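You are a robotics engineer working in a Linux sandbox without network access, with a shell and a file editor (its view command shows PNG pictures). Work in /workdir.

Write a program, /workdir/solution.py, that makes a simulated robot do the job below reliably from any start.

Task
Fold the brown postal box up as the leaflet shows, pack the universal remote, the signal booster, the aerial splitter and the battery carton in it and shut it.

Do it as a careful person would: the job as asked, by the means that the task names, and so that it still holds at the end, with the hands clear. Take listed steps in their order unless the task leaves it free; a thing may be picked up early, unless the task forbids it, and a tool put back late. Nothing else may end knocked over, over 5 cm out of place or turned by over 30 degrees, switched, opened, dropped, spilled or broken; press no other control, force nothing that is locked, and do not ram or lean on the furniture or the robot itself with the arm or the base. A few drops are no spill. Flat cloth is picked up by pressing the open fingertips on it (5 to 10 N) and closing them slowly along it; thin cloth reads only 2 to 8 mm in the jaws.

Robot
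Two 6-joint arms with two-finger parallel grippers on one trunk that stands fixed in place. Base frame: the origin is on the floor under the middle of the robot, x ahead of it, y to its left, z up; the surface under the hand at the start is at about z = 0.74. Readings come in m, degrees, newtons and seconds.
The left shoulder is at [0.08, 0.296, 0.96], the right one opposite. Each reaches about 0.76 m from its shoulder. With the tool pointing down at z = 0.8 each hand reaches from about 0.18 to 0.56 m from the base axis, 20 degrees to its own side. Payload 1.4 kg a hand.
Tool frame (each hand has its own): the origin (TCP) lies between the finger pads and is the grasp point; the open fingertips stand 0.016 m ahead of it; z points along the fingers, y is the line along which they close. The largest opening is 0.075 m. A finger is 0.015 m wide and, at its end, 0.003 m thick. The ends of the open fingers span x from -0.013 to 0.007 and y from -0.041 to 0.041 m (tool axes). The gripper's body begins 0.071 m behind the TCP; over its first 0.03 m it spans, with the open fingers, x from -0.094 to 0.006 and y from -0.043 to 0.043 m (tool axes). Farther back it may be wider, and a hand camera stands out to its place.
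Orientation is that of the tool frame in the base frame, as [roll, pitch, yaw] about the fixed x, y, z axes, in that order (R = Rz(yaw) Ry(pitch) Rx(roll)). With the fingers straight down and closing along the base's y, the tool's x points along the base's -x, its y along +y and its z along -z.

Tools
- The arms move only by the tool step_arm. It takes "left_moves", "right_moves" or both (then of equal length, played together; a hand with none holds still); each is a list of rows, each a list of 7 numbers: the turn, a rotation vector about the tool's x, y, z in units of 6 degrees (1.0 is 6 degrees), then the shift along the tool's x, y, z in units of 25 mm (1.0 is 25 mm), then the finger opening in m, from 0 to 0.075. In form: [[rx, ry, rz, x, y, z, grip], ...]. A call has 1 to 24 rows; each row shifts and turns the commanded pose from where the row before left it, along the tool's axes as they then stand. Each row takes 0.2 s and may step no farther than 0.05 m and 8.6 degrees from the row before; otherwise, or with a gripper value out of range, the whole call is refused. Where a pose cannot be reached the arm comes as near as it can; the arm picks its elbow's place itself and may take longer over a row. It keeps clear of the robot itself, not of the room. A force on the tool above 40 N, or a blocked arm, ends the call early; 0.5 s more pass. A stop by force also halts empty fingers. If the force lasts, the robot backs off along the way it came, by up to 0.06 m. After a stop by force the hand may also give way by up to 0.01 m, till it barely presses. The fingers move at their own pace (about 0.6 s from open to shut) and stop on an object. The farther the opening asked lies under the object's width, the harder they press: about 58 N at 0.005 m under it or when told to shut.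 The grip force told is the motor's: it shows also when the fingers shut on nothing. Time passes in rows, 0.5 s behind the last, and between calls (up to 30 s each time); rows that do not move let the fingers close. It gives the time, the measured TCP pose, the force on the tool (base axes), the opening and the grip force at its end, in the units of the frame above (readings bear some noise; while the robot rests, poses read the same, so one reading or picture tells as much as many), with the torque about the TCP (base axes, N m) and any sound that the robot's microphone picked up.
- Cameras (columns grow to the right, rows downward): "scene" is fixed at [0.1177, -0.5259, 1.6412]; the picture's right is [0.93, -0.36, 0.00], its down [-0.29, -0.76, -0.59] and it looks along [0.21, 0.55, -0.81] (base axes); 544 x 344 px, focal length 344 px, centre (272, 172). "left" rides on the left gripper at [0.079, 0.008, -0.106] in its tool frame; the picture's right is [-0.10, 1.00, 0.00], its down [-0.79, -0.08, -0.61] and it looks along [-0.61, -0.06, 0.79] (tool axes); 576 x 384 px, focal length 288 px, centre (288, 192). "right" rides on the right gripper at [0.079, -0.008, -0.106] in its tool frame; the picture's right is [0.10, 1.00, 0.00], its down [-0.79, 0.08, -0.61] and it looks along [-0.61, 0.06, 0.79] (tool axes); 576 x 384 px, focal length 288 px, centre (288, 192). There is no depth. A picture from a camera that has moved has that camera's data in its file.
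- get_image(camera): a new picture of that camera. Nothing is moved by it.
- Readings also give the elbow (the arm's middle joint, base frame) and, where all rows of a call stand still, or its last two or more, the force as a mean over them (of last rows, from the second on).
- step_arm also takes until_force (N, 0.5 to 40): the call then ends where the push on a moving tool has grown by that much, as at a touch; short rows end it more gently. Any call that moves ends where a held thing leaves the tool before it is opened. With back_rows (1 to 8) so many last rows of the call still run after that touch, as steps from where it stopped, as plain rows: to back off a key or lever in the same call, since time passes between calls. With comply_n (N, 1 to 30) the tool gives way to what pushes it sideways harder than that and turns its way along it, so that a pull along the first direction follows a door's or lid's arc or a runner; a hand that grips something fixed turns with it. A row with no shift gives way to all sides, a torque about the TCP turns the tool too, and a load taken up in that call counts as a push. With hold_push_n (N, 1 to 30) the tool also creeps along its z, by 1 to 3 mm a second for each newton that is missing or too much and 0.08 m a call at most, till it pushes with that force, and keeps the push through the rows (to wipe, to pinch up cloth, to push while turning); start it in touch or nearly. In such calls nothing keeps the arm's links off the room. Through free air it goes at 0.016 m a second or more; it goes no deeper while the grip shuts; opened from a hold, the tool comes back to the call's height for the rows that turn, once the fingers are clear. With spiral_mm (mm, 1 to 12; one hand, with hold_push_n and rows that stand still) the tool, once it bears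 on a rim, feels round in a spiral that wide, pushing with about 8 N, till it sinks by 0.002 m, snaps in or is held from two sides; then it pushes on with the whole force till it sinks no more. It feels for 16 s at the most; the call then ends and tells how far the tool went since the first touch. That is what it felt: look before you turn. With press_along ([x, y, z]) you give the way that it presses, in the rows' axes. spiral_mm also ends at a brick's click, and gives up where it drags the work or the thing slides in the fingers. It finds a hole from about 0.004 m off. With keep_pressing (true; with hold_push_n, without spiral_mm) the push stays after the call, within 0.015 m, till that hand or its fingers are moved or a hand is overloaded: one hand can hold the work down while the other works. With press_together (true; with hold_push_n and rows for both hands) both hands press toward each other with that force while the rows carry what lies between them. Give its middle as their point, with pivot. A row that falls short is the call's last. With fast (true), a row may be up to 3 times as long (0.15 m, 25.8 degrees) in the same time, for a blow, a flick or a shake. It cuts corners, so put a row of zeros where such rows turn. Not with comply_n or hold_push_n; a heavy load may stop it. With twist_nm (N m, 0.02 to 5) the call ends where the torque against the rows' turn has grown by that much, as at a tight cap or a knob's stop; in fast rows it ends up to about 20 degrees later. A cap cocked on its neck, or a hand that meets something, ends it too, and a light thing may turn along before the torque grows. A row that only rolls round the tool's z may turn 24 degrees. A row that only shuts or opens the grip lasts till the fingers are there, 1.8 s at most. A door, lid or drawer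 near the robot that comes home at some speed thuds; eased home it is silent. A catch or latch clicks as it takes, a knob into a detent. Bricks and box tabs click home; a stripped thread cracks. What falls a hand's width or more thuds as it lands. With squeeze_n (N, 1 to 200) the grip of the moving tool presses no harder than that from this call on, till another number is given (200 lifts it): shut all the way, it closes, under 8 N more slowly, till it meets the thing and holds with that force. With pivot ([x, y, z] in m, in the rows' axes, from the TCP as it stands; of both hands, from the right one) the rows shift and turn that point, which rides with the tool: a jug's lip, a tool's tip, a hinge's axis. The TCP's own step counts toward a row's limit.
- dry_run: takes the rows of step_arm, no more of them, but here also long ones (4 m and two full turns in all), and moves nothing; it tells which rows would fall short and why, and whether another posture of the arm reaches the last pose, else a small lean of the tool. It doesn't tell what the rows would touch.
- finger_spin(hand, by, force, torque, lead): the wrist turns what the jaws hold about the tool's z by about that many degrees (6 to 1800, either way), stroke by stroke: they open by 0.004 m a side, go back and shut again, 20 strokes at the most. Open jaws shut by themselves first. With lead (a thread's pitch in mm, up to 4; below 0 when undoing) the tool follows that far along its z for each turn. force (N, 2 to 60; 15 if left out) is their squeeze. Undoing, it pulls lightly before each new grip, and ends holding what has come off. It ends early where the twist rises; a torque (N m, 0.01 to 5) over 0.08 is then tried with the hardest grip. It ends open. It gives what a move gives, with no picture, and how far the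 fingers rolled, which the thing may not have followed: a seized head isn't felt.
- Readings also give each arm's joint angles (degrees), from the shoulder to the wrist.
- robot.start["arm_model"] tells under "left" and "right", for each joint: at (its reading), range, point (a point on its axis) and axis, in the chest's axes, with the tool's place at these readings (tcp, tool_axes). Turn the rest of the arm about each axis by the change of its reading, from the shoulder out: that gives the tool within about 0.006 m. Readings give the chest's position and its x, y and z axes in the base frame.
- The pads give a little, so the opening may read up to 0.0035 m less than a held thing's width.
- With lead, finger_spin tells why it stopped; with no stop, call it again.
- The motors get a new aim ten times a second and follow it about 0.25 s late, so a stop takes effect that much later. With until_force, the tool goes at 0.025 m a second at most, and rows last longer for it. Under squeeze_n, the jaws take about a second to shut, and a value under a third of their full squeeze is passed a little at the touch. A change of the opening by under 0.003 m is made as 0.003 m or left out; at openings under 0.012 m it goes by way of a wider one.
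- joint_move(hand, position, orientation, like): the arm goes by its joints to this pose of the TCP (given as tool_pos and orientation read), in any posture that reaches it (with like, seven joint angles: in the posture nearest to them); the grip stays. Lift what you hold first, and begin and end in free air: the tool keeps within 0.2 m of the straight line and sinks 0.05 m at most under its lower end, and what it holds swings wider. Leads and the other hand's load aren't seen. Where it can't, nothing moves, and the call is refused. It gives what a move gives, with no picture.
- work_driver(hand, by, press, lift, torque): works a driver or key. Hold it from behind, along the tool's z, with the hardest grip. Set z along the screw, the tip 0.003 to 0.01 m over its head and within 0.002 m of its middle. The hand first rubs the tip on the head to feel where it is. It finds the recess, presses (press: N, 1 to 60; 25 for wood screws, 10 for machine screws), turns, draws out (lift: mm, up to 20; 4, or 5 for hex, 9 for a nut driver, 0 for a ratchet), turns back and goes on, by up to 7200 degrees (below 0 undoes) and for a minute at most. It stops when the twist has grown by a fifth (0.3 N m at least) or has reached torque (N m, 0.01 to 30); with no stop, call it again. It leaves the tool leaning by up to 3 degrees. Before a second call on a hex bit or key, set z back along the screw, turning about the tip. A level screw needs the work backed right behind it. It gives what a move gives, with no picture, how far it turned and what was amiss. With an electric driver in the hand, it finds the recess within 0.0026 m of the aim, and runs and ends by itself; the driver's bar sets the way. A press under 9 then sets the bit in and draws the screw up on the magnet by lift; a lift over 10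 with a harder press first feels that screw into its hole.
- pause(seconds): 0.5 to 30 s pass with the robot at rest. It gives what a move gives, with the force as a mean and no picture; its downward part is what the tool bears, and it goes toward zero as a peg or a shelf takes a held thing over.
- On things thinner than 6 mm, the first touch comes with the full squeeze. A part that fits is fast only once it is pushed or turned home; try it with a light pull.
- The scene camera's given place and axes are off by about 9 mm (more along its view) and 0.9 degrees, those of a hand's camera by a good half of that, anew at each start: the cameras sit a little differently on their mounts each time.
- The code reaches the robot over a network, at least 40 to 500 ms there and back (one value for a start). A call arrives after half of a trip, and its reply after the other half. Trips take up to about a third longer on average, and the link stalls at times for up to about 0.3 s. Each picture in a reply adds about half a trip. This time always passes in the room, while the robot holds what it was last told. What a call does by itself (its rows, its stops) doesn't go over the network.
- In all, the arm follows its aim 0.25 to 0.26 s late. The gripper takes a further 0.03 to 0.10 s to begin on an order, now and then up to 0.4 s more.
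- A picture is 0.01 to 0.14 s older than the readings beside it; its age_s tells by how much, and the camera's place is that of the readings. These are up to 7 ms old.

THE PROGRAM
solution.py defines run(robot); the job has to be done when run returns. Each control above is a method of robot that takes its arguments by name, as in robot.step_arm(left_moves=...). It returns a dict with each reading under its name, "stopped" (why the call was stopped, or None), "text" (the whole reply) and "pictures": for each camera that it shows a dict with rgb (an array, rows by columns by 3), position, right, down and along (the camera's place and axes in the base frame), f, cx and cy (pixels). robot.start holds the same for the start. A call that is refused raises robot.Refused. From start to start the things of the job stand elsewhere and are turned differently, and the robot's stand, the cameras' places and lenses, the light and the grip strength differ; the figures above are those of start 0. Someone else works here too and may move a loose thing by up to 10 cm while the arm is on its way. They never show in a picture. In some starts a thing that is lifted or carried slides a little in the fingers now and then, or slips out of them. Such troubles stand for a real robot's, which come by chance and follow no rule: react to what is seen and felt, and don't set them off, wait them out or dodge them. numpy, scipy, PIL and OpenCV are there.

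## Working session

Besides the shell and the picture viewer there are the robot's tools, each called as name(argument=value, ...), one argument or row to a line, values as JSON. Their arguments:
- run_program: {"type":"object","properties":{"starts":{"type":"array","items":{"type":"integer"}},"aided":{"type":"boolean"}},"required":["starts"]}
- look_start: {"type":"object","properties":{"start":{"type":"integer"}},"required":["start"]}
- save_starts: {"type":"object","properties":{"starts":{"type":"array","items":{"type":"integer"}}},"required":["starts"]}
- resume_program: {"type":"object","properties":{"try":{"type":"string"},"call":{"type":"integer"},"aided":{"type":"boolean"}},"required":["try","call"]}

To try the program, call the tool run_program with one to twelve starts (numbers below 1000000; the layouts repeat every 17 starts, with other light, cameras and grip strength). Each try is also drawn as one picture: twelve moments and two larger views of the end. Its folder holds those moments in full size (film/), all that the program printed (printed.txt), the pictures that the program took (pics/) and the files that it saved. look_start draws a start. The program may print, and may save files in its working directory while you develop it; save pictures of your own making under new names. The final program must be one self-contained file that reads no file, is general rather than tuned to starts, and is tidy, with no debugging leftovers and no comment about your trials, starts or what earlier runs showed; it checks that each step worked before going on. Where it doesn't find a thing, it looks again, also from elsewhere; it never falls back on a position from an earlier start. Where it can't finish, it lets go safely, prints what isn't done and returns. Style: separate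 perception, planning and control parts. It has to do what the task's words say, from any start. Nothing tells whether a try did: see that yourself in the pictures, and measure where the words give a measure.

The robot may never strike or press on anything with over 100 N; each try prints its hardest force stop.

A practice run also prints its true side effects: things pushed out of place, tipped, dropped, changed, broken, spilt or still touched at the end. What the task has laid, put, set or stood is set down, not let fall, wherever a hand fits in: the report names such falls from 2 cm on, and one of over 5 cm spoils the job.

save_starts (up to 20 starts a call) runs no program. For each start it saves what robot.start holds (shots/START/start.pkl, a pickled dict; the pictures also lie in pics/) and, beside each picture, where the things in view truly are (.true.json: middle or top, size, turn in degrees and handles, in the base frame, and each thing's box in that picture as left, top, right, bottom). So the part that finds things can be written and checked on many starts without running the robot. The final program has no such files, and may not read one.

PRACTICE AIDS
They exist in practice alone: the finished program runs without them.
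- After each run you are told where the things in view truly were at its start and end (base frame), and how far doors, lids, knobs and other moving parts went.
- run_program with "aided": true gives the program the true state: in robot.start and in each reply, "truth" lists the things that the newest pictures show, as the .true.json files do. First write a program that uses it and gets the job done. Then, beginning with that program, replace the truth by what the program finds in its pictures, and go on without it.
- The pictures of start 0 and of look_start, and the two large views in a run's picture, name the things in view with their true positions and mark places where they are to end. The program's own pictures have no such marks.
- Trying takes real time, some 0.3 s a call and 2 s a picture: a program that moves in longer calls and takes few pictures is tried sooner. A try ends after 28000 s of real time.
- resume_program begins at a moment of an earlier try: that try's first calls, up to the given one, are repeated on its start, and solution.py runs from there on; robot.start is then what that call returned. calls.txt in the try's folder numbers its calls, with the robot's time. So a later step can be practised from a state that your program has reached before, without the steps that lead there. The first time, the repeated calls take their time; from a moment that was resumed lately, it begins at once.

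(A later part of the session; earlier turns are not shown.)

```bash
cd /workdir && ls && wc -l dev/*.py
```

```text
dev
pics
runs
shots
solution.py
start0
tmp
   79 dev/bench.py
   59 dev/boxmodel.py
   73 dev/ctl.py
   19 dev/dbg.py
  105 dev/exp.py
   69 dev/kin.py
  245 dev/ops.py
  127 dev/rig.py
  121 dev/see.py
   12 dev/survey.py
  909 total
```

```bash
cd /workdir && cat dev/kin.py dev/boxmodel.py dev/rig.py
```

```text
import numpy as np
from scipy.spatial.transform import Rotation as Rot

EX, EY, EZ = np.eye(3)

def rpy(a): return Rot.from_euler('xyz', a, degrees=True).as_matrix()
def to_rpy(R): return Rot.from_matrix(R).as_euler('xyz', degrees=True)
def rotv(v): return Rot.from_rotvec(v).as_matrix()
def logr(R): return Rot.from_matrix(R).as_rotvec()
def rot(axis, deg): return rotv(np.asarray(axis, float) * np.radians(deg))
def unit(v):
    v = np.asarray(v, float); return v / np.linalg.norm(v)
def frame(z, x):
    z = unit(z); x = np.asarray(x, float); x = unit(x - z * (x @ z)); return np.c_[x, np.cross(z, x), z]
def pose(p, R):
    T = np.eye(4); T[:3, :3] = R; T[:3, 3] = p; return T
def inv(T): return pose(-T[:3, :3].T @ T[:3, 3], T[:3, :3].T)
def apply(T, p): return np.asarray(p, float) @ T[:3, :3].T + T[:3, 3]

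SIDE = {'left': 1.0, 'right': -1.0}
UPPER, FORE, FORE_BEND, WRIST, HAND, HAND_OFF = 0.264, 0.2523, 13.76, 0.074, 0.167, 0.044
LIMITS = np.array([[-148, 173], [-88, 118], [2, 175], [-88, 88], [2, 178], [-118, 118]], float)

def links(hand, q):
    """Shoulder, elbow, wrist pitch and wrist yaw points and the tool pose for six joint angles."""
    s = SIDE[hand]
    B = rot(EZ, -s * q[0])
    shoulder = np.array([0.06, 0.3 * s, 0.96]) + 0.02 * B[:, 0]
    elbow = shoulder + UPPER * (B @ rot(EY, q[1]))[:, 2]
    wrist = elbow + FORE * (B @ rot(EY, q[1] + q[2] - FORE_BEND))[:, 2]
    P = B @ rot(EY, q[1] + q[2] + q[3])
    knuckle = wrist + WRIST * P[:, 2]
    R = P @ rot(EX, -s * (q[4] - 90)) @ rot(EZ, -s * q[5])
    return shoulder, elbow, wrist, knuckle, pose(knuckle + HAND * R[:, 2] + HAND_OFF * R[:, 0], R)

def fk(hand, q): return links(hand, q)[4]

def ik(hand, T):
    s = SIDE[hand]; R = T[:3, :3]
    k = T[:3, 3] - HAND * R[:, 2] - HAND_OFF * R[:, 0] - [0.06, 0.3 * s, 0.96]
    az = np.degrees(np.arctan2(k[1], k[0]))
    L = rot(EZ, -az) @ R
    z = L[:, 2]
    side = -np.degrees(np.arcsin(np.clip(z[1], -1, 1)))
    pitch = np.degrees(np.arctan2(z[0], z[2])) % 360
    M = (rot(EY, pitch) @ rot(EX, side)).T @ L
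    roll = np.degrees(np.arctan2(M[1, 0], M[0, 0]))
    r = np.hypot(k[0], k[1]) - 0.02 - WRIST * np.sin(np.radians(pitch))
    h = k[2] - WRIST * np.cos(np.radians(pitch))
    c = (r * r + h * h - UPPER ** 2 - FORE ** 2) / (2 * UPPER * FORE)
    if abs(c) > 1: return None
    bend = np.arccos(c)
    lean = np.degrees(np.arctan2(r, h) - np.arctan2(FORE * np.sin(bend), UPPER + FORE * np.cos(bend)))
    elbow = np.degrees(bend) + FORE_BEND
    return np.array([-s * az, lean, elbow, pitch - lean - elbow, 90 - s * side, -s * roll])

def margin(hand, T):
    q = ik(hand, T)
    if q is None: return -99.0
    m = np.minimum(q - LIMITS[:, 0], LIMITS[:, 1] - q)
    m[2] = min(m[2], q[2] - FORE_BEND - 15)
    return m.min()

def jacobian(hand, q):
    T = fk(hand, q); J = np.zeros((6, 6))
    for i in range(6):
        U = fk(hand, q + 1e-3 * np.eye(6)[i])
        J[:, i] = np.r_[U[:3, 3] - T[:3, 3], logr(U[:3, :3] @ T[:3, :3].T)] / np.radians(1e-3)
    return J
from kin import *

MM = 0.001
CARD = 3.0          # thickness of the card, mm


def _both(half):
    """A panel's outline from the half of it that has x > 0."""
    return list(half) + [(-x, y) for x, y in reversed(half)]


def _panels():
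    """name: (parent, point on the crease, crease axis, outline), in mm on the flat blank, whose y points to the lid."""
    panels = {
        'base': (None, (0, 0), EX, _both([(103, -81.7), (103, 81.6)])),
        'front': ('base', (0, -81.7), -EX, _both([(103, -130.7), (103, -81.7)])),
        'rim': ('front', (0, -130.7), -EX, _both([(99, -137.5), (99, -130.7)])),
        'inner': ('rim', (0, -137.5), -EX, _both([(39, -185.3), (41, -188.3), (71, -188.3), (73, -185.3),
                                                  (96.1, -185.3), (98.9, -137.5)])),
        'back': ('base', (0, 81.6), EX, _both([(103, 81.6), (103, 130.6)])),
        'lid': ('back', (0, 130.6), EX, _both([(96.8, 130.6), (96.8, 283.5)])),
        'flap': ('lid', (0, 283.5), EX, _both([(92.7, 283.5), (80.8, 325)])),
    }
    for s, tag in ((1, '+'), (-1, '-')):
        def flip(points):
            return [(s * x, y) for x, y in points][::s]
        panels['side' + tag] = ('base', (s * 101.5, 0), -s * EY,
                                flip([(101.5, -78.3), (150.8, -78.3), (150.8, 78.3), (101.5, 78.3)]))
        panels['front ear' + tag] = ('side' + tag, (0, -78.3), -EX,
                                     flip([(104, -139), (138.6, -139), (148.8, -118.7), (148.8, -78.3), (104, -78.3)]))
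        panels['back ear' + tag] = ('side' + tag, (0, 78.3), EX,
                                    flip([(104, 78.3), (149, 78.3), (149, 114.6), (138.9, 134.8), (104, 134.7)]))
        panels['wing' + tag] = ('lid', (s * 96.8, 0), -s * EY,
                                flip([(96.8, 136), (112.6, 142.6), (125.5, 157.7), (138.4, 181.7), (138.4, 261.5),
                                      (96.8, 278.2)]))
    return {n: (p, np.array([*c, CARD / 2]) * MM, a, np.array(o, float) * MM) for n, (p, c, a, o) in panels.items()}


PANELS = _panels()
NAMES = list(PANELS)
FLAT = {name: 0.0 for name in NAMES}


def panel_poses(folds):
    """Where each panel's flat coordinates lie in the box frame, for the given fold angles."""
    poses = {}
    for name, (parent, point, axis, _) in PANELS.items():
        R = rot(axis, folds[name])
        poses[name] = poses[parent] @ pose(point - R @ point, R) if parent else np.eye(4)
    return poses


def within(outline, p):
    """Which of the points p lie in the polygon."""
    a, b = outline, np.roll(outline, -1, 0)
    x, y = p[..., 0, None], p[..., 1, None]
    crosses = (a[:, 1] > y) != (b[:, 1] > y)
    at = a[:, 0] + (y - a[:, 1]) * (b[:, 0] - a[:, 0]) / np.where(a[:, 1] == b[:, 1], 1, b[:, 1] - a[:, 1])
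    return (crosses & (x < at)).sum(-1) % 2 == 1
from see import *
import pickle, re
HANDS = ('left', 'right')
OPEN = 0.075
SERVO = np.array([300, 300, 300, 15, 15, 6.0])      # joint stiffness, N m per radian
TIP = np.array([0, 0, 0.016])


def blend(A, B, t):
    return pose(A[:3, 3] + t * (B[:3, 3] - A[:3, 3]), A[:3, :3] @ rotv(t * logr(A[:3, :3].T @ B[:3, :3])))


def gap(A, B):
    return np.linalg.norm(A[:3, 3] - B[:3, 3]), np.degrees(np.linalg.norm(logr(A[:3, :3].T @ B[:3, :3])))


class Trouble(Exception):
    pass


class Aim:
    """A wanted tool pose in the base frame, with the opening and the force that a point of the tool is to exert."""

    def __init__(self, T, grip=None, force=(0, 0, 0), point=TIP):
        self.T, self.grip, self.force, self.point = T, grip, np.array(force, float), np.array(point, float)


class Arm:
    def __init__(self, name, reading):
        self.name = name
        self.offsets = np.zeros(6)
        self.mount = None
        self.lift, self.twist = 0.0, np.eye(3)
        self.update(reading)
        self.cmd = self.read
        self.grip = self.opening if self.opening > 0.006 else 0.0
        self.grip = min(self.grip, OPEN)

    def update(self, reading):
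        get = lambda key: reading[f'{self.name}_{key}']
        self.read = pose(get('tool_pos'), rpy(get('orientation')))
        self.joints = ik(self.name, self.read)
        if self.joints is None:
            self.joints = np.delete(get('joint angles'), 2)
        self.opening, self.squeeze = get('opening'), get('grasp_force')
        self.force = np.array(reading.get(f'{self.name}_mean force', get('wrist_force')))

    def modelled(self):
        return fk(self.name, self.joints + self.offsets)

    def pose(self):
        T = self.modelled()
        return pose(T[:3, 3] + self.lift * EZ, self.twist @ T[:3, :3])

    def command(self, aim):
        T = pose(aim.T[:3, 3] - self.lift * EZ, self.twist.T @ aim.T[:3, :3])
        q = ik(self.name, T)
        if q is None:
            raise Trouble(f'the {self.name} arm cannot reach {T[:3, 3].round(3)}')
        if margin(self.name, T) < 0: print('LIMIT', self.name, q.round())
        torque = jacobian(self.name, q).T @ np.r_[aim.force, np.cross(T[:3, :3] @ aim.point, aim.force)]
        return fk(self.name, q - self.offsets + np.degrees(torque / SERVO))


class Rig:
    def __init__(self, robot):
        self.robot = robot
        self.reading = robot.start
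        self.arms = {name: Arm(name, robot.start) for name in HANDS}

    def note(self, reading):
        self.reading = reading
        for arm in self.arms.values():
            arm.update(reading)

    def send(self, tracks, **options):
        """Plays {arm: [(commanded pose, opening), ...]}, one row each; returns why it was stopped, if it was."""
        count = max(len(track) for track in tracks.values())
        tracks = {arm: track + track[-1:] * (count - len(track)) for arm, track in tracks.items()}
        start = 0
        while start < count:
            rows = {}
            for arm, track in tracks.items():
                rows[arm.name + '_moves'] = []
                for T, grip in track[start:start + 24]:
                    distance, angle = gap(arm.cmd, T)
                    T = blend(arm.cmd, T, 1 / max(1, distance / 0.049, angle / 8.5))
                    D = inv(arm.cmd) @ T
                    arm.cmd, arm.grip = T, float(np.clip(grip, 0, OPEN))
                    rows[arm.name + '_moves'].append([*map(float, np.degrees(logr(D[:3, :3])) / 6), *map(float, D[:3, 3] / 0.025), arm.grip])
            self.note(self.robot.step_arm(**rows, **options))
            if 'out of reach' in self.reading['text']:
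                raise Trouble('fell short')
            stopped = self.reading['stopped']
            if not stopped:
                start += 24
                continue
            for arm in self.arms.values():
                tracks.setdefault(arm, [(arm.cmd, arm.grip)] * count)
                arm.cmd = arm.read
            if 'held thing' not in stopped:
                return stopped
            start += int(re.search(r'row (\d+)', stopped).group(1)) - 1 or 1
            start = min(start, count - 1)
        return None

    def track(self, arm, aims, step, turn, by_joints):
        rows, last, grip = [], arm.cmd, arm.grip
        for aim in aims if isinstance(aims, list) else [aims]:
            T, before, grip = arm.command(aim), grip, grip if aim.grip is None else aim.grip
            a, b = ik(arm.name, last), ik(arm.name, T)
            for count in range(1, 200):
                ts = np.arange(count + 1) / count
                way = [fk(arm.name, a + t * (b - a)) if by_joints else blend(last, T, t) for t in ts]
                if all(d <= step and angle <= turn for d, angle in map(gap, way, way[1:])):
                    break
            rows += [(P, before + t * (grip - before) if grip else 0) for P, t in zip(way[1:], ts[1:])]
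            last = T
        return rows

    def move(self, plans, step=0.03, turn=8.0, rest=0, by_joints=False, **options):
        tracks = {arm: self.track(arm, aims, step, turn, by_joints) for arm, aims in plans.items()}
        return self.send({arm: rows + rows[-1:] * rest for arm, rows in tracks.items()}, **options)

    def picture(self, camera):
        self.shot = self.robot.get_image(camera=camera)
        return self.shot['pictures'][camera]
```

```bash
cd /workdir && cat dev/ops.py dev/bench.py dev/survey.py
```

```text
from rig import *

def vec(x=0.0, y=0.0, z=0.0): return np.array([x, y, z], float)

def tool(x, toward=None, tilt=0.0):
    """Fingers down with the tool's x along x, then tilted so that they point that much toward a level direction."""
    R = frame(-EZ, x)
    return R if toward is None else rot(np.cross(-EZ, unit(toward)), tilt) @ R

def pad(R, facing, opening=OPEN):
    """The end of the finger whose pad faces that way, in the tool frame."""
    return vec(0, -np.sign(R[:, 1] @ facing) * opening / 2, 0.016)

def _finger():
    points = []
    for up in np.arange(0, 62, 2.0):
        thick = np.interp(up, [0, 16, 36, 61], [3, 5, 11, 25])
        for x in np.linspace(-6 - up, 6.5, 7 + int(up / 2)):
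            points += [(x, 0, 16 - up), (x, np.interp(x, [-6 - up, -6], [3, thick]), 16 - up)]
    return np.array(points) * MM

FINGER = _finger()

def finger(point):
    """The surface of the finger that ends at that point of the tool frame; of both, where they are shut."""
    sides = [np.sign(point[1])] if point[1] else [1, -1]
    return np.vstack([FINGER * [1, side, 1] + [0, point[1], 0] for side in sides])

def against(name, folds, spot, R, point):
    """Where the finger's end is when it touches the panel's outer face near a spot of the flat blank; and the face's inward normal."""
    T = panel_poses(folds)[name]
    surface = (finger(point) - point) @ (T[:3, :3].T @ R).T + vec(*spot) * MM
    depth = surface[within(PANELS[name][3], surface[:, :2]), 2].max()
    return apply(T, vec(*spot) * MM - depth * EZ) / MM, T[:3, 2]

def rise(w, arms, height=110):
    plans = {}
    for arm in arms:
        T = arm.pose(); T[2, 3] = max(T[2, 3], w.box[2, 3] + height * MM)
        plans[arm] = Aim(T)
    w.move(plans)

def park(w, arm):
    s = SIDE[arm.name]
    return Aim(pose([0.30, 0.33 * s, 0.93], tool(-EX)))

def hold(w, arm, p, R, push=20, force=(0, 0, 0)):
    w.move({arm: w.aim(p + vec(z=75), R, grip=0)}, step=0.045, by_joints=True)
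    w.move({arm: [w.aim(p + vec(z=12), R)]})
    w.move({arm: [w.aim(p + vec(z=3), R), w.aim(p + vec(z=3), R, force=vec(z=-push) + force)]}, step=0.006)

def unhold(w, arm, p, R, height=80):
    w.move({arm: [w.aim(p + vec(z=3), R), w.aim(p + vec(z=12), R)]}, step=0.01)
    w.move({arm: w.aim(p + vec(z=height), R)})

def pick_up_edge(w, arm, name, edge, inward, along, squeeze=15, push=29, top=24):
    R = lambda roll: tool(along, -inward, roll)
    inner = lambda opening: pad(R(0), -inward, opening + 0.003)
    def at(roll, opening, grip, push, z=3, d=74):
        return w.aim(edge + inward * d + vec(z=z), R(roll), inner(opening * MM), grip * MM, vec(z=-push))
    w.move({arm: at(-3, 75, 75, 0, 75)}, step=0.045, by_joints=True)
    for z in (16, 10):
        w.move({arm: at(-3, 75, 75, 0, z)}, rest=2)
        w.look(arm)
    w.move({arm: [at(-3, 75, 75, 0), at(-4, 75, 75, push)]}, step=0.004)
    rows = [(-3.4, 73, 72), (-2.8, 71, 69), (-2.2, 70, 66), (-1.6, 70, 63), (-1, 70, 60), (0, 70, 57), (2, 70, 0), (5, 69, 0)]
    rows += [(roll, 69 - roll ** 2 / 150, 0) for roll in np.linspace(5, top, int(top / 4.5))[1:]]
    w.move({arm: [at(roll, opening, grip, push, d=72) for roll, opening, grip in rows]}, squeeze_n=squeeze)
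    w.tell('rolled', arm, inner(arm.opening), [name])
    w.move({arm: [at(top, 70, 75, push / 2, d=70), at(top, 75, 75, 0, d=70), at(top - 5, 75, 75, 0, 12, 68), at(0, 75, 75, 0, 30, 66)]}, rest=1, squeeze_n=200)
    w.tell('let go', arm, inner(OPEN), [name], True)

def cs(deg): return np.cos(np.radians(deg)), np.sin(np.radians(deg))

def raise_panel(w, arm, name, hinge, inward, depth, R, angle, last_push=7, wait=10):
    point = pad(R, inward)
    start = w.folds[name]
    spot = (hinge - inward * (depth - 11))[:2]
    hinge = hinge + vec(z=1.5)
    def beside(a, overlap, back=0.0, push=0.0):
        c, s = cs(a)
        return w.aim(hinge - inward * (depth * c + 1.5 * s + back) + vec(z=max(depth * s - overlap, 0.5)), R, point, OPEN, inward * push)
    def on(a, push, back=0.0):
        p, n = against(name, {**w.folds, name: a}, spot, R, point)
        return w.aim(p - back * n, R, point, OPEN, n * push)
    w.move({arm: beside(start, 0, 9)}, rest=2); w.look(arm)
    overlap = min(14, depth * cs(start)[1] - 1)
    path = [beside(start, overlap, 6), beside(start, overlap, 0, 4)]
    path += [beside(a, np.interp(a, [start, start + 40], [overlap, 14]), 0, 4) for a in np.arange(start + 7, 80, 9)]
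    path += [on(a, np.interp(a, [90, 135, angle], [4, 6, last_push])) for a in np.linspace(90, angle, 8)]
    w.move({arm: path}, step=0.012, rest=wait)
    w.tell('pushed F%.0f' % arm.force[2], arm, point, [name])
    w.move({arm: [on(a, 0, 3) for a in np.arange(angle - 10, 85, -15)] + [on(78, 0, 8)]}, step=0.015, rest=2)
    w.tell('free', arm, point, None, True)

def drag(w, spots, goal, push=14):
    """spots: {arm: (place, R)}"""
    w.move({arm: w.aim(p + vec(z=75), R, grip=0) for arm, (p, R) in spots.items()}, step=0.045, by_joints=True)
    w.move({arm: [w.aim(p + vec(z=12), R)] for arm, (p, R) in spots.items()})
    w.move({arm: [w.aim(p + vec(z=3), R), w.aim(p + vec(z=3), R, force=vec(z=-push))] for arm, (p, R) in spots.items()}, step=0.006)
    start = w.box; plans = {arm: [] for arm in spots}
    n = int(max(gap(start, goal)[0] / 0.012, gap(start, goal)[1] / 3)) + 1
    for k in range(1, n + 1):
        w.box = blend(start, goal, k / n)
        for arm, (p, R) in spots.items():
            way = apply(inv(w.box) @ blend(start, goal, k / n + 0.01), p * MM) - p * MM
            plans[arm].append(w.aim(p + vec(z=3), R, force=vec(z=-push) + 0.3 * push * unit(way)))
    w.move(plans, step=0.015, rest=1)
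    for arm, (p, R) in spots.items():
        plans[arm] = plans[arm][-1]
        plans[arm].T[:2, 3] += 0.8 * (apply(goal, p * MM) - apply(arm.pose(), TIP))[:2]
    w.move(plans, rest=1)
    w.move({arm: [w.aim(p + vec(z=3), R, force=vec(z=-push)), w.aim(p + vec(z=3), R), w.aim(p + vec(z=12), R)] for arm, (p, R) in spots.items()}, step=0.01)
    w.move({arm: w.aim(p + vec(z=90), R) for arm, (p, R) in spots.items()}, rest=1)

def fold_ear(w, arm, s, e, top=160):
    name = ('front ear' if e < 0 else 'back ear') + '+-'[s < 0]
    side = 'side' + name[-1]
    def at(a, up=0.0, push=0.0, opening=None):
        R = rot(EY, s * np.interp(a, [50, 150], [5, -14])) @ tool(e * EY, -e * EY, 38)
        opening = np.interp(a, [-30, 10, 70, 110], [0.065, 0.04, 0.03, 0.014]) if opening is None else opening
        point = pad(R, vec(-s), opening)
        p, n = against(name, {**w.folds, name: a}, (s * 116, e * 122), R, point)
        return w.aim(p + vec(z=up), R, point, opening, n * push)
    w.move({arm: at(-55, 60)}, step=0.045, by_joints=True, rest=2); w.look(arm)
    w.move({arm: [at(-55)] + [at(a, push=np.interp(a, [-40, 0, 160], [0, 1.5, 3])) for a in np.arange(-40, 100, 14)]}, step=0.015)
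    w.tell('half', arm, TIP, [name, side])
    w.move({arm: [at(a, push=np.interp(a, [-40, 0, 160], [0, 1.5, 3])) for a in np.linspace(100, top, 6)]}, step=0.015, rest=3)
    w.tell('pushed', arm, TIP, [name, side])
    w.move({arm: [at(top - back, up, 0, 0.014) for back, up in ((15, 5), (35, 12), (55, 25), (65, 70))]}, step=0.02, rest=2)
    w.tell('free', arm, TIP, [name, side], True)

def square_side(w, arm, s, e):
    name = 'side' + '+-'[s < 0]
    R = tool(e * EY, -e * EY, 30); point = pad(R, vec(-s), 0.04)
    def at(x, z, push=0.0):
        return w.aim(vec(s * x, e * 25, z), R, point, 0.04, vec(-s * push))
    w.move({arm: [at(122, 85), at(122, 33)]})
    w.move({arm: [at(108, 33), at(101, 33, 3)]}, step=0.008, rest=3)
    w.tell('squared', arm, point, [name])
    w.move({arm: [at(118, 33), at(118, 85)]}, rest=1)
    w.tell('free', arm, point, [name])

FRONT = ['front', 'rim', 'inner', 'front ear+', 'front ear-', 'side+', 'side-']

def front_aim(w, y, z, tilt, opening, force=(0, 0, 0)):
    R = tool(vec(-w.far), EY, tilt)
    return w.aim(vec(-12 * w.far, y, z), R, pad(R, -EY, opening * MM), opening * MM, force)

def rolling(w, a, opening, tilt=10, r=32):
    c, s = cs(a); off = np.interp(a, [0, 90], [5, 1.5])
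    return front_aim(w, -79 + r * s - off * c, 53 + r * c + off * s, tilt, opening, vec(0, c, -s) * np.interp(a, [0, 40, 100, 130], [3, 5, 5, 2]))

def raise_front(w, arm):
    at = lambda *a: front_aim(w, *a)
    def rising(a):
        c, s = cs(a)
        return at(-81.7 - 80 * c - 5 * s, 1.5 + 80 * s - 5 * c, np.interp(a, [30, 90], [45, 15]), 0, vec(0, s, c) * 2.5)
    w.move({arm: [at(-205, 30, 45, 0), at(-200, 8, 45, 0)]}, rest=2); w.look(arm)
    w.move({arm: [at(-195, 2, 45, 0), at(-175, 2, 45, 0)] + [rising(a) for a in np.arange(10, 91, 10)]}, step=0.015, rest=1)
    w.tell('up', arm, TIP, FRONT)
    w.move({arm: [rolling(w, a, o) for a, o in ((15, 0), (30, 20), (45, 35), (60, 45), (75, 50), (85, 52))]}, step=0.01, rest=1)
    w.tell('over', arm, TIP, FRONT)

def press_rim(w, arm):
    at = lambda *a: front_aim(w, *a)
    w.move({arm: [at(-50, 56, 20, 42, (0, 2, -6)), at(-58, 56, 27, 32, (0, 2, -8)), at(-68, 55, 33, 20, (0, 3, -12)), at(-70, 52.5, 33, 18, (0, 5, -22))]}, step=0.004, rest=6)
    w.tell('rim F%.0f' % arm.force[2], arm, TIP, FRONT)
    w.move({arm: [at(-68, 52, 33, 20, (0, 3, -12)), at(-58, 50, 27, 32, (0, 2, -8)), at(-48, 48, 17, 44, (0, 2, -6))]}, step=0.004)
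    w.tell('out', arm, TIP, FRONT)

def tuck_inner(w, arm):
    at = lambda *a: front_aim(w, *a)
    w.move({arm: [at(-46, 50, 6, 41, (0, 0, -5)), at(-46, 40, 3, 39, (0, 0, -5))]}, step=0.004, rest=1)
    w.tell('down F%.0f' % arm.force[2], arm, TIP, FRONT)
    if arm.force[2] > 25: raise Trouble('jam')
    w.move({arm: [at(-46, 25, 0, 38, (0, 0, -4)), at(-47, 10, 0, 36, (0, 0, -2))]}, step=0.005, rest=2)
    w.tell('near F%.0f' % arm.force[2], arm, TIP, FRONT)
    w.move({arm: [at(-55, 10, 0, 28), at(-61, 10, 0, 22)]}, step=0.003, rest=2)
    w.tell('tabs F%.0f' % arm.force[2], arm, TIP, FRONT)
    a = at(-73.4, 11, 0, 9.8); a.grip = 0
    w.move({arm: a}, step=0.003, rest=5)
    w.tell('clamp', arm, TIP, FRONT)
    for z, q in ((10, 20), (8, 12), (7, 7)):
        a = at(-73.4, z, 0, 9.8); a.grip = 0
        w.move({arm: a}, step=0.002, rest=6, squeeze_n=q)
        w.tell('drawn F%.0f g%.0f' % (arm.force[2], arm.squeeze), arm, TIP, FRONT[:3])
    w.move({arm: [at(-73.4, 11, 0, 9.8), at(-68, 12, 0, 22), at(-68, 62, 0, 22)]}, rest=1, squeeze_n=200)
    w.move({arm: [at(-76, 62, 0, 0), at(-76, 54, 0, 0), at(-76, 52, 0, 0, (0, 0, -12))]}, rest=2, step=0.005)
    w.tell('top F%.0f' % arm.force[2], arm, TIP, FRONT[:3])
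    w.move({arm: at(-76, 52, 0, 0, (0, 0, -28))}, rest=3, step=0.004)
    w.tell('top F%.0f' % arm.force[2], arm, TIP, FRONT[:3])
    w.move({arm: [at(-76, 54, 0, 0), at(-76, 100, 0, 0)]}, rest=2)
    w.robot.pause(seconds=20)
    w.tell('free', arm, TIP, None, True)

def press_top(w, arm):
    R = tool(-EY)
    at = lambda z, push=0: w.aim(vec(0, -76, z), R, force=vec(z=-push), grip=0)
    w.move({arm: [at(90), at(64)]}, rest=2, by_joints=True); w.look(arm)
    for push in (10, 20, 30):
        w.move({arm: [at(54), at(52, push)]} if push == 10 else {arm: at(52, push)}, step=0.004, rest=4)
        w.tell('top F%.0f' % arm.force[2], arm, TIP, FRONT[:3])
    w.move({arm: [at(54), at(100)]}, rest=1)
    w.tell('free', arm, TIP, FRONT, True)

LID = ['back', 'lid', 'flap', 'wing+', 'wing-']

def lid_folds(total):
    back = np.interp(total, [0, 20, 50, 90, 130, 150, 170, 180], [0, 13, 32, 54, 72, 80, 87, 90])
    return {'back': back, 'lid': total - back}

def swing_lid(w, arm, top=52):
    s = -w.far; name = 'wing' + '+-'[s < 0]
    def at(a, grip, up=0):
        T = panel_poses({**w.folds, **lid_folds(a)})
        p = apply(T[name], vec(s * 116, 228, 1.5) * MM) / MM
        return w.aim(p + vec(z=up), tool(EY, -EY, 34 - a), TIP, grip)
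    w.move({arm: at(0, 0.04, 50)}, step=0.045, by_joints=True, rest=2); w.look(arm)
    w.move({arm: [at(0, 0.04), at(0, 0)]}, rest=4)
    w.move({arm: [at(a, 0) for a in np.linspace(6, top, 8)]}, step=0.025, rest=3)
    w.tell('swung', arm, TIP, LID)
    w.move({arm: [at(a, 0) for a in np.linspace(top, 20, 5)] + [at(20, 0.04)]}, step=0.025, rest=3)
    w.move({arm: at(20, 0.04, 60)}, rest=1)
    w.tell('free', arm, TIP, LID)

def on_lid(w, back, lid, spot, push=0.0):
    R = tool(vec(-w.far), -EY, 45)
    p, n = against('lid', {**w.folds, 'back': back, 'lid': lid}, (0, spot), R, TIP)
    return w.aim(p, R, TIP, 0, n * push)

def sweep_lid(w, arm):
    R = tool(vec(-w.far), -EY, 45)
    w.move({arm: w.aim(vec(0, 305, 110), R, grip=0)}, by_joints=True, step=0.045)
    keys = [(13, 7, 262, 1), (22, 13, 262, 1), (32, 18, 262, 1), (43, 24, 260, 1), (56, 28, 255, 1), (68, 28, 235, 1), (78, 30, 215, 1), (85, 37, 212, 1), (88, 47, 212, 1), (88, 58, 212, 1)]
    w.move({arm: [w.aim(vec(0, 300, 8), R), w.aim(vec(0, 275, 6), R)] + [on_lid(w, *k) for k in keys]}, step=0.025, rest=1)
    w.tell('over', arm, TIP, LID)

def astride(w, lid, flap, push=(0, 0), up=0.0, lever=28):
    """One finger's end on the lid and the other's on the flap, for these fold angles."""
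    poses = panel_poses({**w.folds, 'back': 88.5, 'lid': lid, 'flap': flap})
    upper, lower = (apply(poses[n], vec(0, y) * MM) / MM + vec(z=up) for n, y in (('lid', 263.5), ('flap', 283.5 + lever)))
    span = upper - lower
    R = tool(vec(-w.far), EY, np.degrees(np.arctan2(span[2], span[1])))
    return w.aim(upper - span / 2, R, TIP, np.linalg.norm(span) * MM, vec(0, push[0], -push[1]))
"""practice bench: start-0 calibration, truth for folds"""
from rig import *
import glob
np.set_printoptions(precision=1,suppress=True,linewidth=200)
DQ={'left':np.array([.09,1.49,-1.35,.25,.31,-3.2]),'right':np.array([.13,.92,-1.23,1.06,.39,-3.98])}
TN={'left side':'side-','right side':'side+','front wall':'front','wall top':'rim','inner wall':'inner','back wall':'back','lid':'lid','lid flap':'flap','left front ear':'front ear-','right front ear':'front ear+','left back ear':'back ear-','right back ear':'back ear+','left lid wing':'wing-','right lid wing':'wing+'}
LOG=[]
class Bench(Rig):
    def __init__(s,robot,state=None,base=1):
        Rig.__init__(s,robot)
        M=pickle.load(open('/workdir/tmp/M0.pkl','rb'))
        for h,a in s.arms.items(): a.offsets=DQ[h]; a.mount=M[h]
        s.box=pose([0.321,0.082,0.74],rot(EZ,-177)); s.folds=dict(FLAT); s.far=-1
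        s.F,s.L=s.arms['left'],s.arms['right']; s.tbox=None; s.things={}
        s.base=1; s.states={}
        if state:
            if isinstance(state,tuple):
                s.states=pickle.load(open(glob.glob('/workdir/runs/%03d_*/states.pkl'%state[0])[0],'rb')); d=s.states[state[1]]; s.base=state[1]
            else:
                d=pickle.load(open('/workdir/tmp/state_%s.pkl'%state,'rb')); s.base=base
            s.box,s.folds=d['box'],dict(d['folds'])
            for h,a in s.arms.items(): a.cmd,a.grip,a.lift,a.twist=d[h]
    def save(s,tag):
        print('SAVED',tag,'at call',s.robot._n)
        pickle.dump(dict(box=s.box,folds=s.folds,**{h:(a.cmd,a.grip,a.lift,a.twist) for h,a in s.arms.items()}),open('/workdir/tmp/state_%s.pkl'%tag,'wb'))
    @property
    def n(s): return s.base+s.robot._n-1
    def keep(s):
        s.states[s.n]=dict(box=s.box,folds=dict(s.folds),**{h:(a.cmd,a.grip,a.lift,a.twist) for h,a in s.arms.items()})
        pickle.dump(s.states,open('states.pkl','wb'))
    def note(s,r):
        Rig.note(s,r)
        odd=[l for l in r['text'].split('\n') if not l.startswith(('time','left_','right_','chest','left joints','right joints','stops so far'))]
        with open('steps.txt','a') as f:
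            print('[%d] t=%.1f'%(s.n,r['time']),odd or '',file=f)
            for a in s.arms.values():
                print('    ',a.name[0],'cmd',a.cmd[:3,3]/MM,'read-cmd',(a.read[:3,3]-a.cmd[:3,3])/MM,np.degrees(logr(a.read[:3,:3]@a.cmd[:3,:3].T)),'F',a.force,'w%.1f'%(a.opening/MM),'lift%.1f'%(a.lift/MM),'q',a.joints.round(),file=f)
        if odd: print('  [%d]'%s.n,odd)
        s.keep()
    def send(s,tracks,**o):
        if getattr(s,'dry',0):
            rows={}
            for arm,track in tracks.items():
                last=arm.cmd; rows[arm.name+'_moves']=[]
                for T,g in track[:24]:
                    D=inv(last)@T; last=T
                    rows[arm.name+'_moves'].append([*map(float,np.degrees(logr(D[:3,:3]))/6),*map(float,D[:3,3]/0.025),float(np.clip(g,0,OPEN))])
            n=max(map(len,rows.values()))
            for k in rows: rows[k]+=[[0]*6+[rows[k][-1][6]]]*(n-len(rows[k]))
            with open('steps.txt','a') as f: print('DRY',s.robot.dry_run(**rows)['text'],file=f)
        return Rig.send(s,tracks,**o)
    def picture(s,cam):
        p=Rig.picture(s,cam); s.seen=[]
        for t in s.shot.get('truth',[]):
            n=t['name'].replace('brown postal box','').strip(); s.things[n]=t
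            if n=='': s.tbox=t
            if n in TN: s.folds[TN[n]]=t['now']; s.seen.append(TN[n])
        LOG.append(dict(n=s.n,cam=cam,pic=p,reading={k:v for k,v in s.reading.items() if k!='pictures'},truth=s.shot.get('truth'),box=s.box,folds=dict(s.folds)))
        pickle.dump(LOG,open('log.pkl','wb'))
        return p
    def look(s,arm,loose={},fix=True):
        p=s.picture(arm.name)
        if s.tbox and '' in [t['name'].replace('brown postal box','').strip() for t in s.shot['truth']]:
            tb=pose([*s.tbox['centre'][:2],0.74],rot(EZ,s.tbox['yaw']))
            if gap(tb,s.box)[0]>0.008 or gap(tb,s.box)[1]>2.5: s.box=tb
        r=fit_view(p,inv(s.box)@arm.pose()@arm.mount,s.folds,shift=0.004,turn=1.0,reaches=(16,8,4,3)); V=r['camera']@inv(arm.mount); s.good=r['good']
        if fix and r['good']>25:
            T=arm.modelled(); D=T[:3,:3]@V[:3,:3].T; Rz=rot(EZ,np.degrees(np.arctan2(D[1,0]-D[0,1],D[0,0]+D[1,1])))
            s.box=pose([*(T[:3,3]-Rz@V[:3,3])[:2],0.74],Rz); W=s.box@V
            arm.lift=W[2,3]-T[2,3]; arm.twist=W[:3,:3]@T[:3,:3].T
        s.keep()
        return V
    def aim(s,p,R,point=TIP,grip=None,force=(0,0,0)):
        return Aim(s.box@pose(np.array(p,float)*MM-R@point,R),grip,s.box[:3,:3]@np.array(force,float),point)
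    def where(s,arm,point=TIP): return apply(inv(s.box)@arm.pose(),point)/MM
    def tell(s,tag,arm,point=TIP,names=None,fix=False):
        V=s.look(arm,fix=fix)
        f={k:v for k,v in s.folds.items() if (k in names if names else abs(v)>0.5)}
        print(f'[{s.n}]',tag,apply(V,point)/MM,'w%.0f'%(arm.opening/MM),'g%d'%s.good,' '.join('%s=%.1f%s'%(k,v,'' if k in s.seen else '?') for k,v in f.items()),s.tbox and (s.tbox['centre'][:2],s.tbox['yaw'],s.tbox['tilt']))
from ops import *
def gaze(p,heading,tilt=0,lean=0):
    h=rot(EZ,heading)[:,0]
    return pose(p,rot(h,lean)@tool(-h,h,tilt))
def wide(hand):
    s=SIDE[hand]
    return [gaze([0.27,0.36*s,1.0],30*s,-7),gaze([0.28,0.27*s,1.0],-50*s,-7)]
def close(hand,c):
    s=SIDE[hand]; out=[]
    for dx,dy,dz,h,t,l in ((-.06,.10,.12,-75,10,0),(-.08,.13,.10,0,0,-35),(-.08,.03,.20,-15,0,0),(-.11,0,.08,0,-8,0),(-.04,-.03,.10,-10,15,-30),(-.04,-.03,.09,55,15,0),(-.07,.05,.10,0,5,20)):
        out.append(gaze([np.clip(c[0]+dx,0.28,0.345),np.clip(c[1]*s+dy,-0.03,0.3)*s,0.74+dz],h*s,t,l*s))
    return out
```

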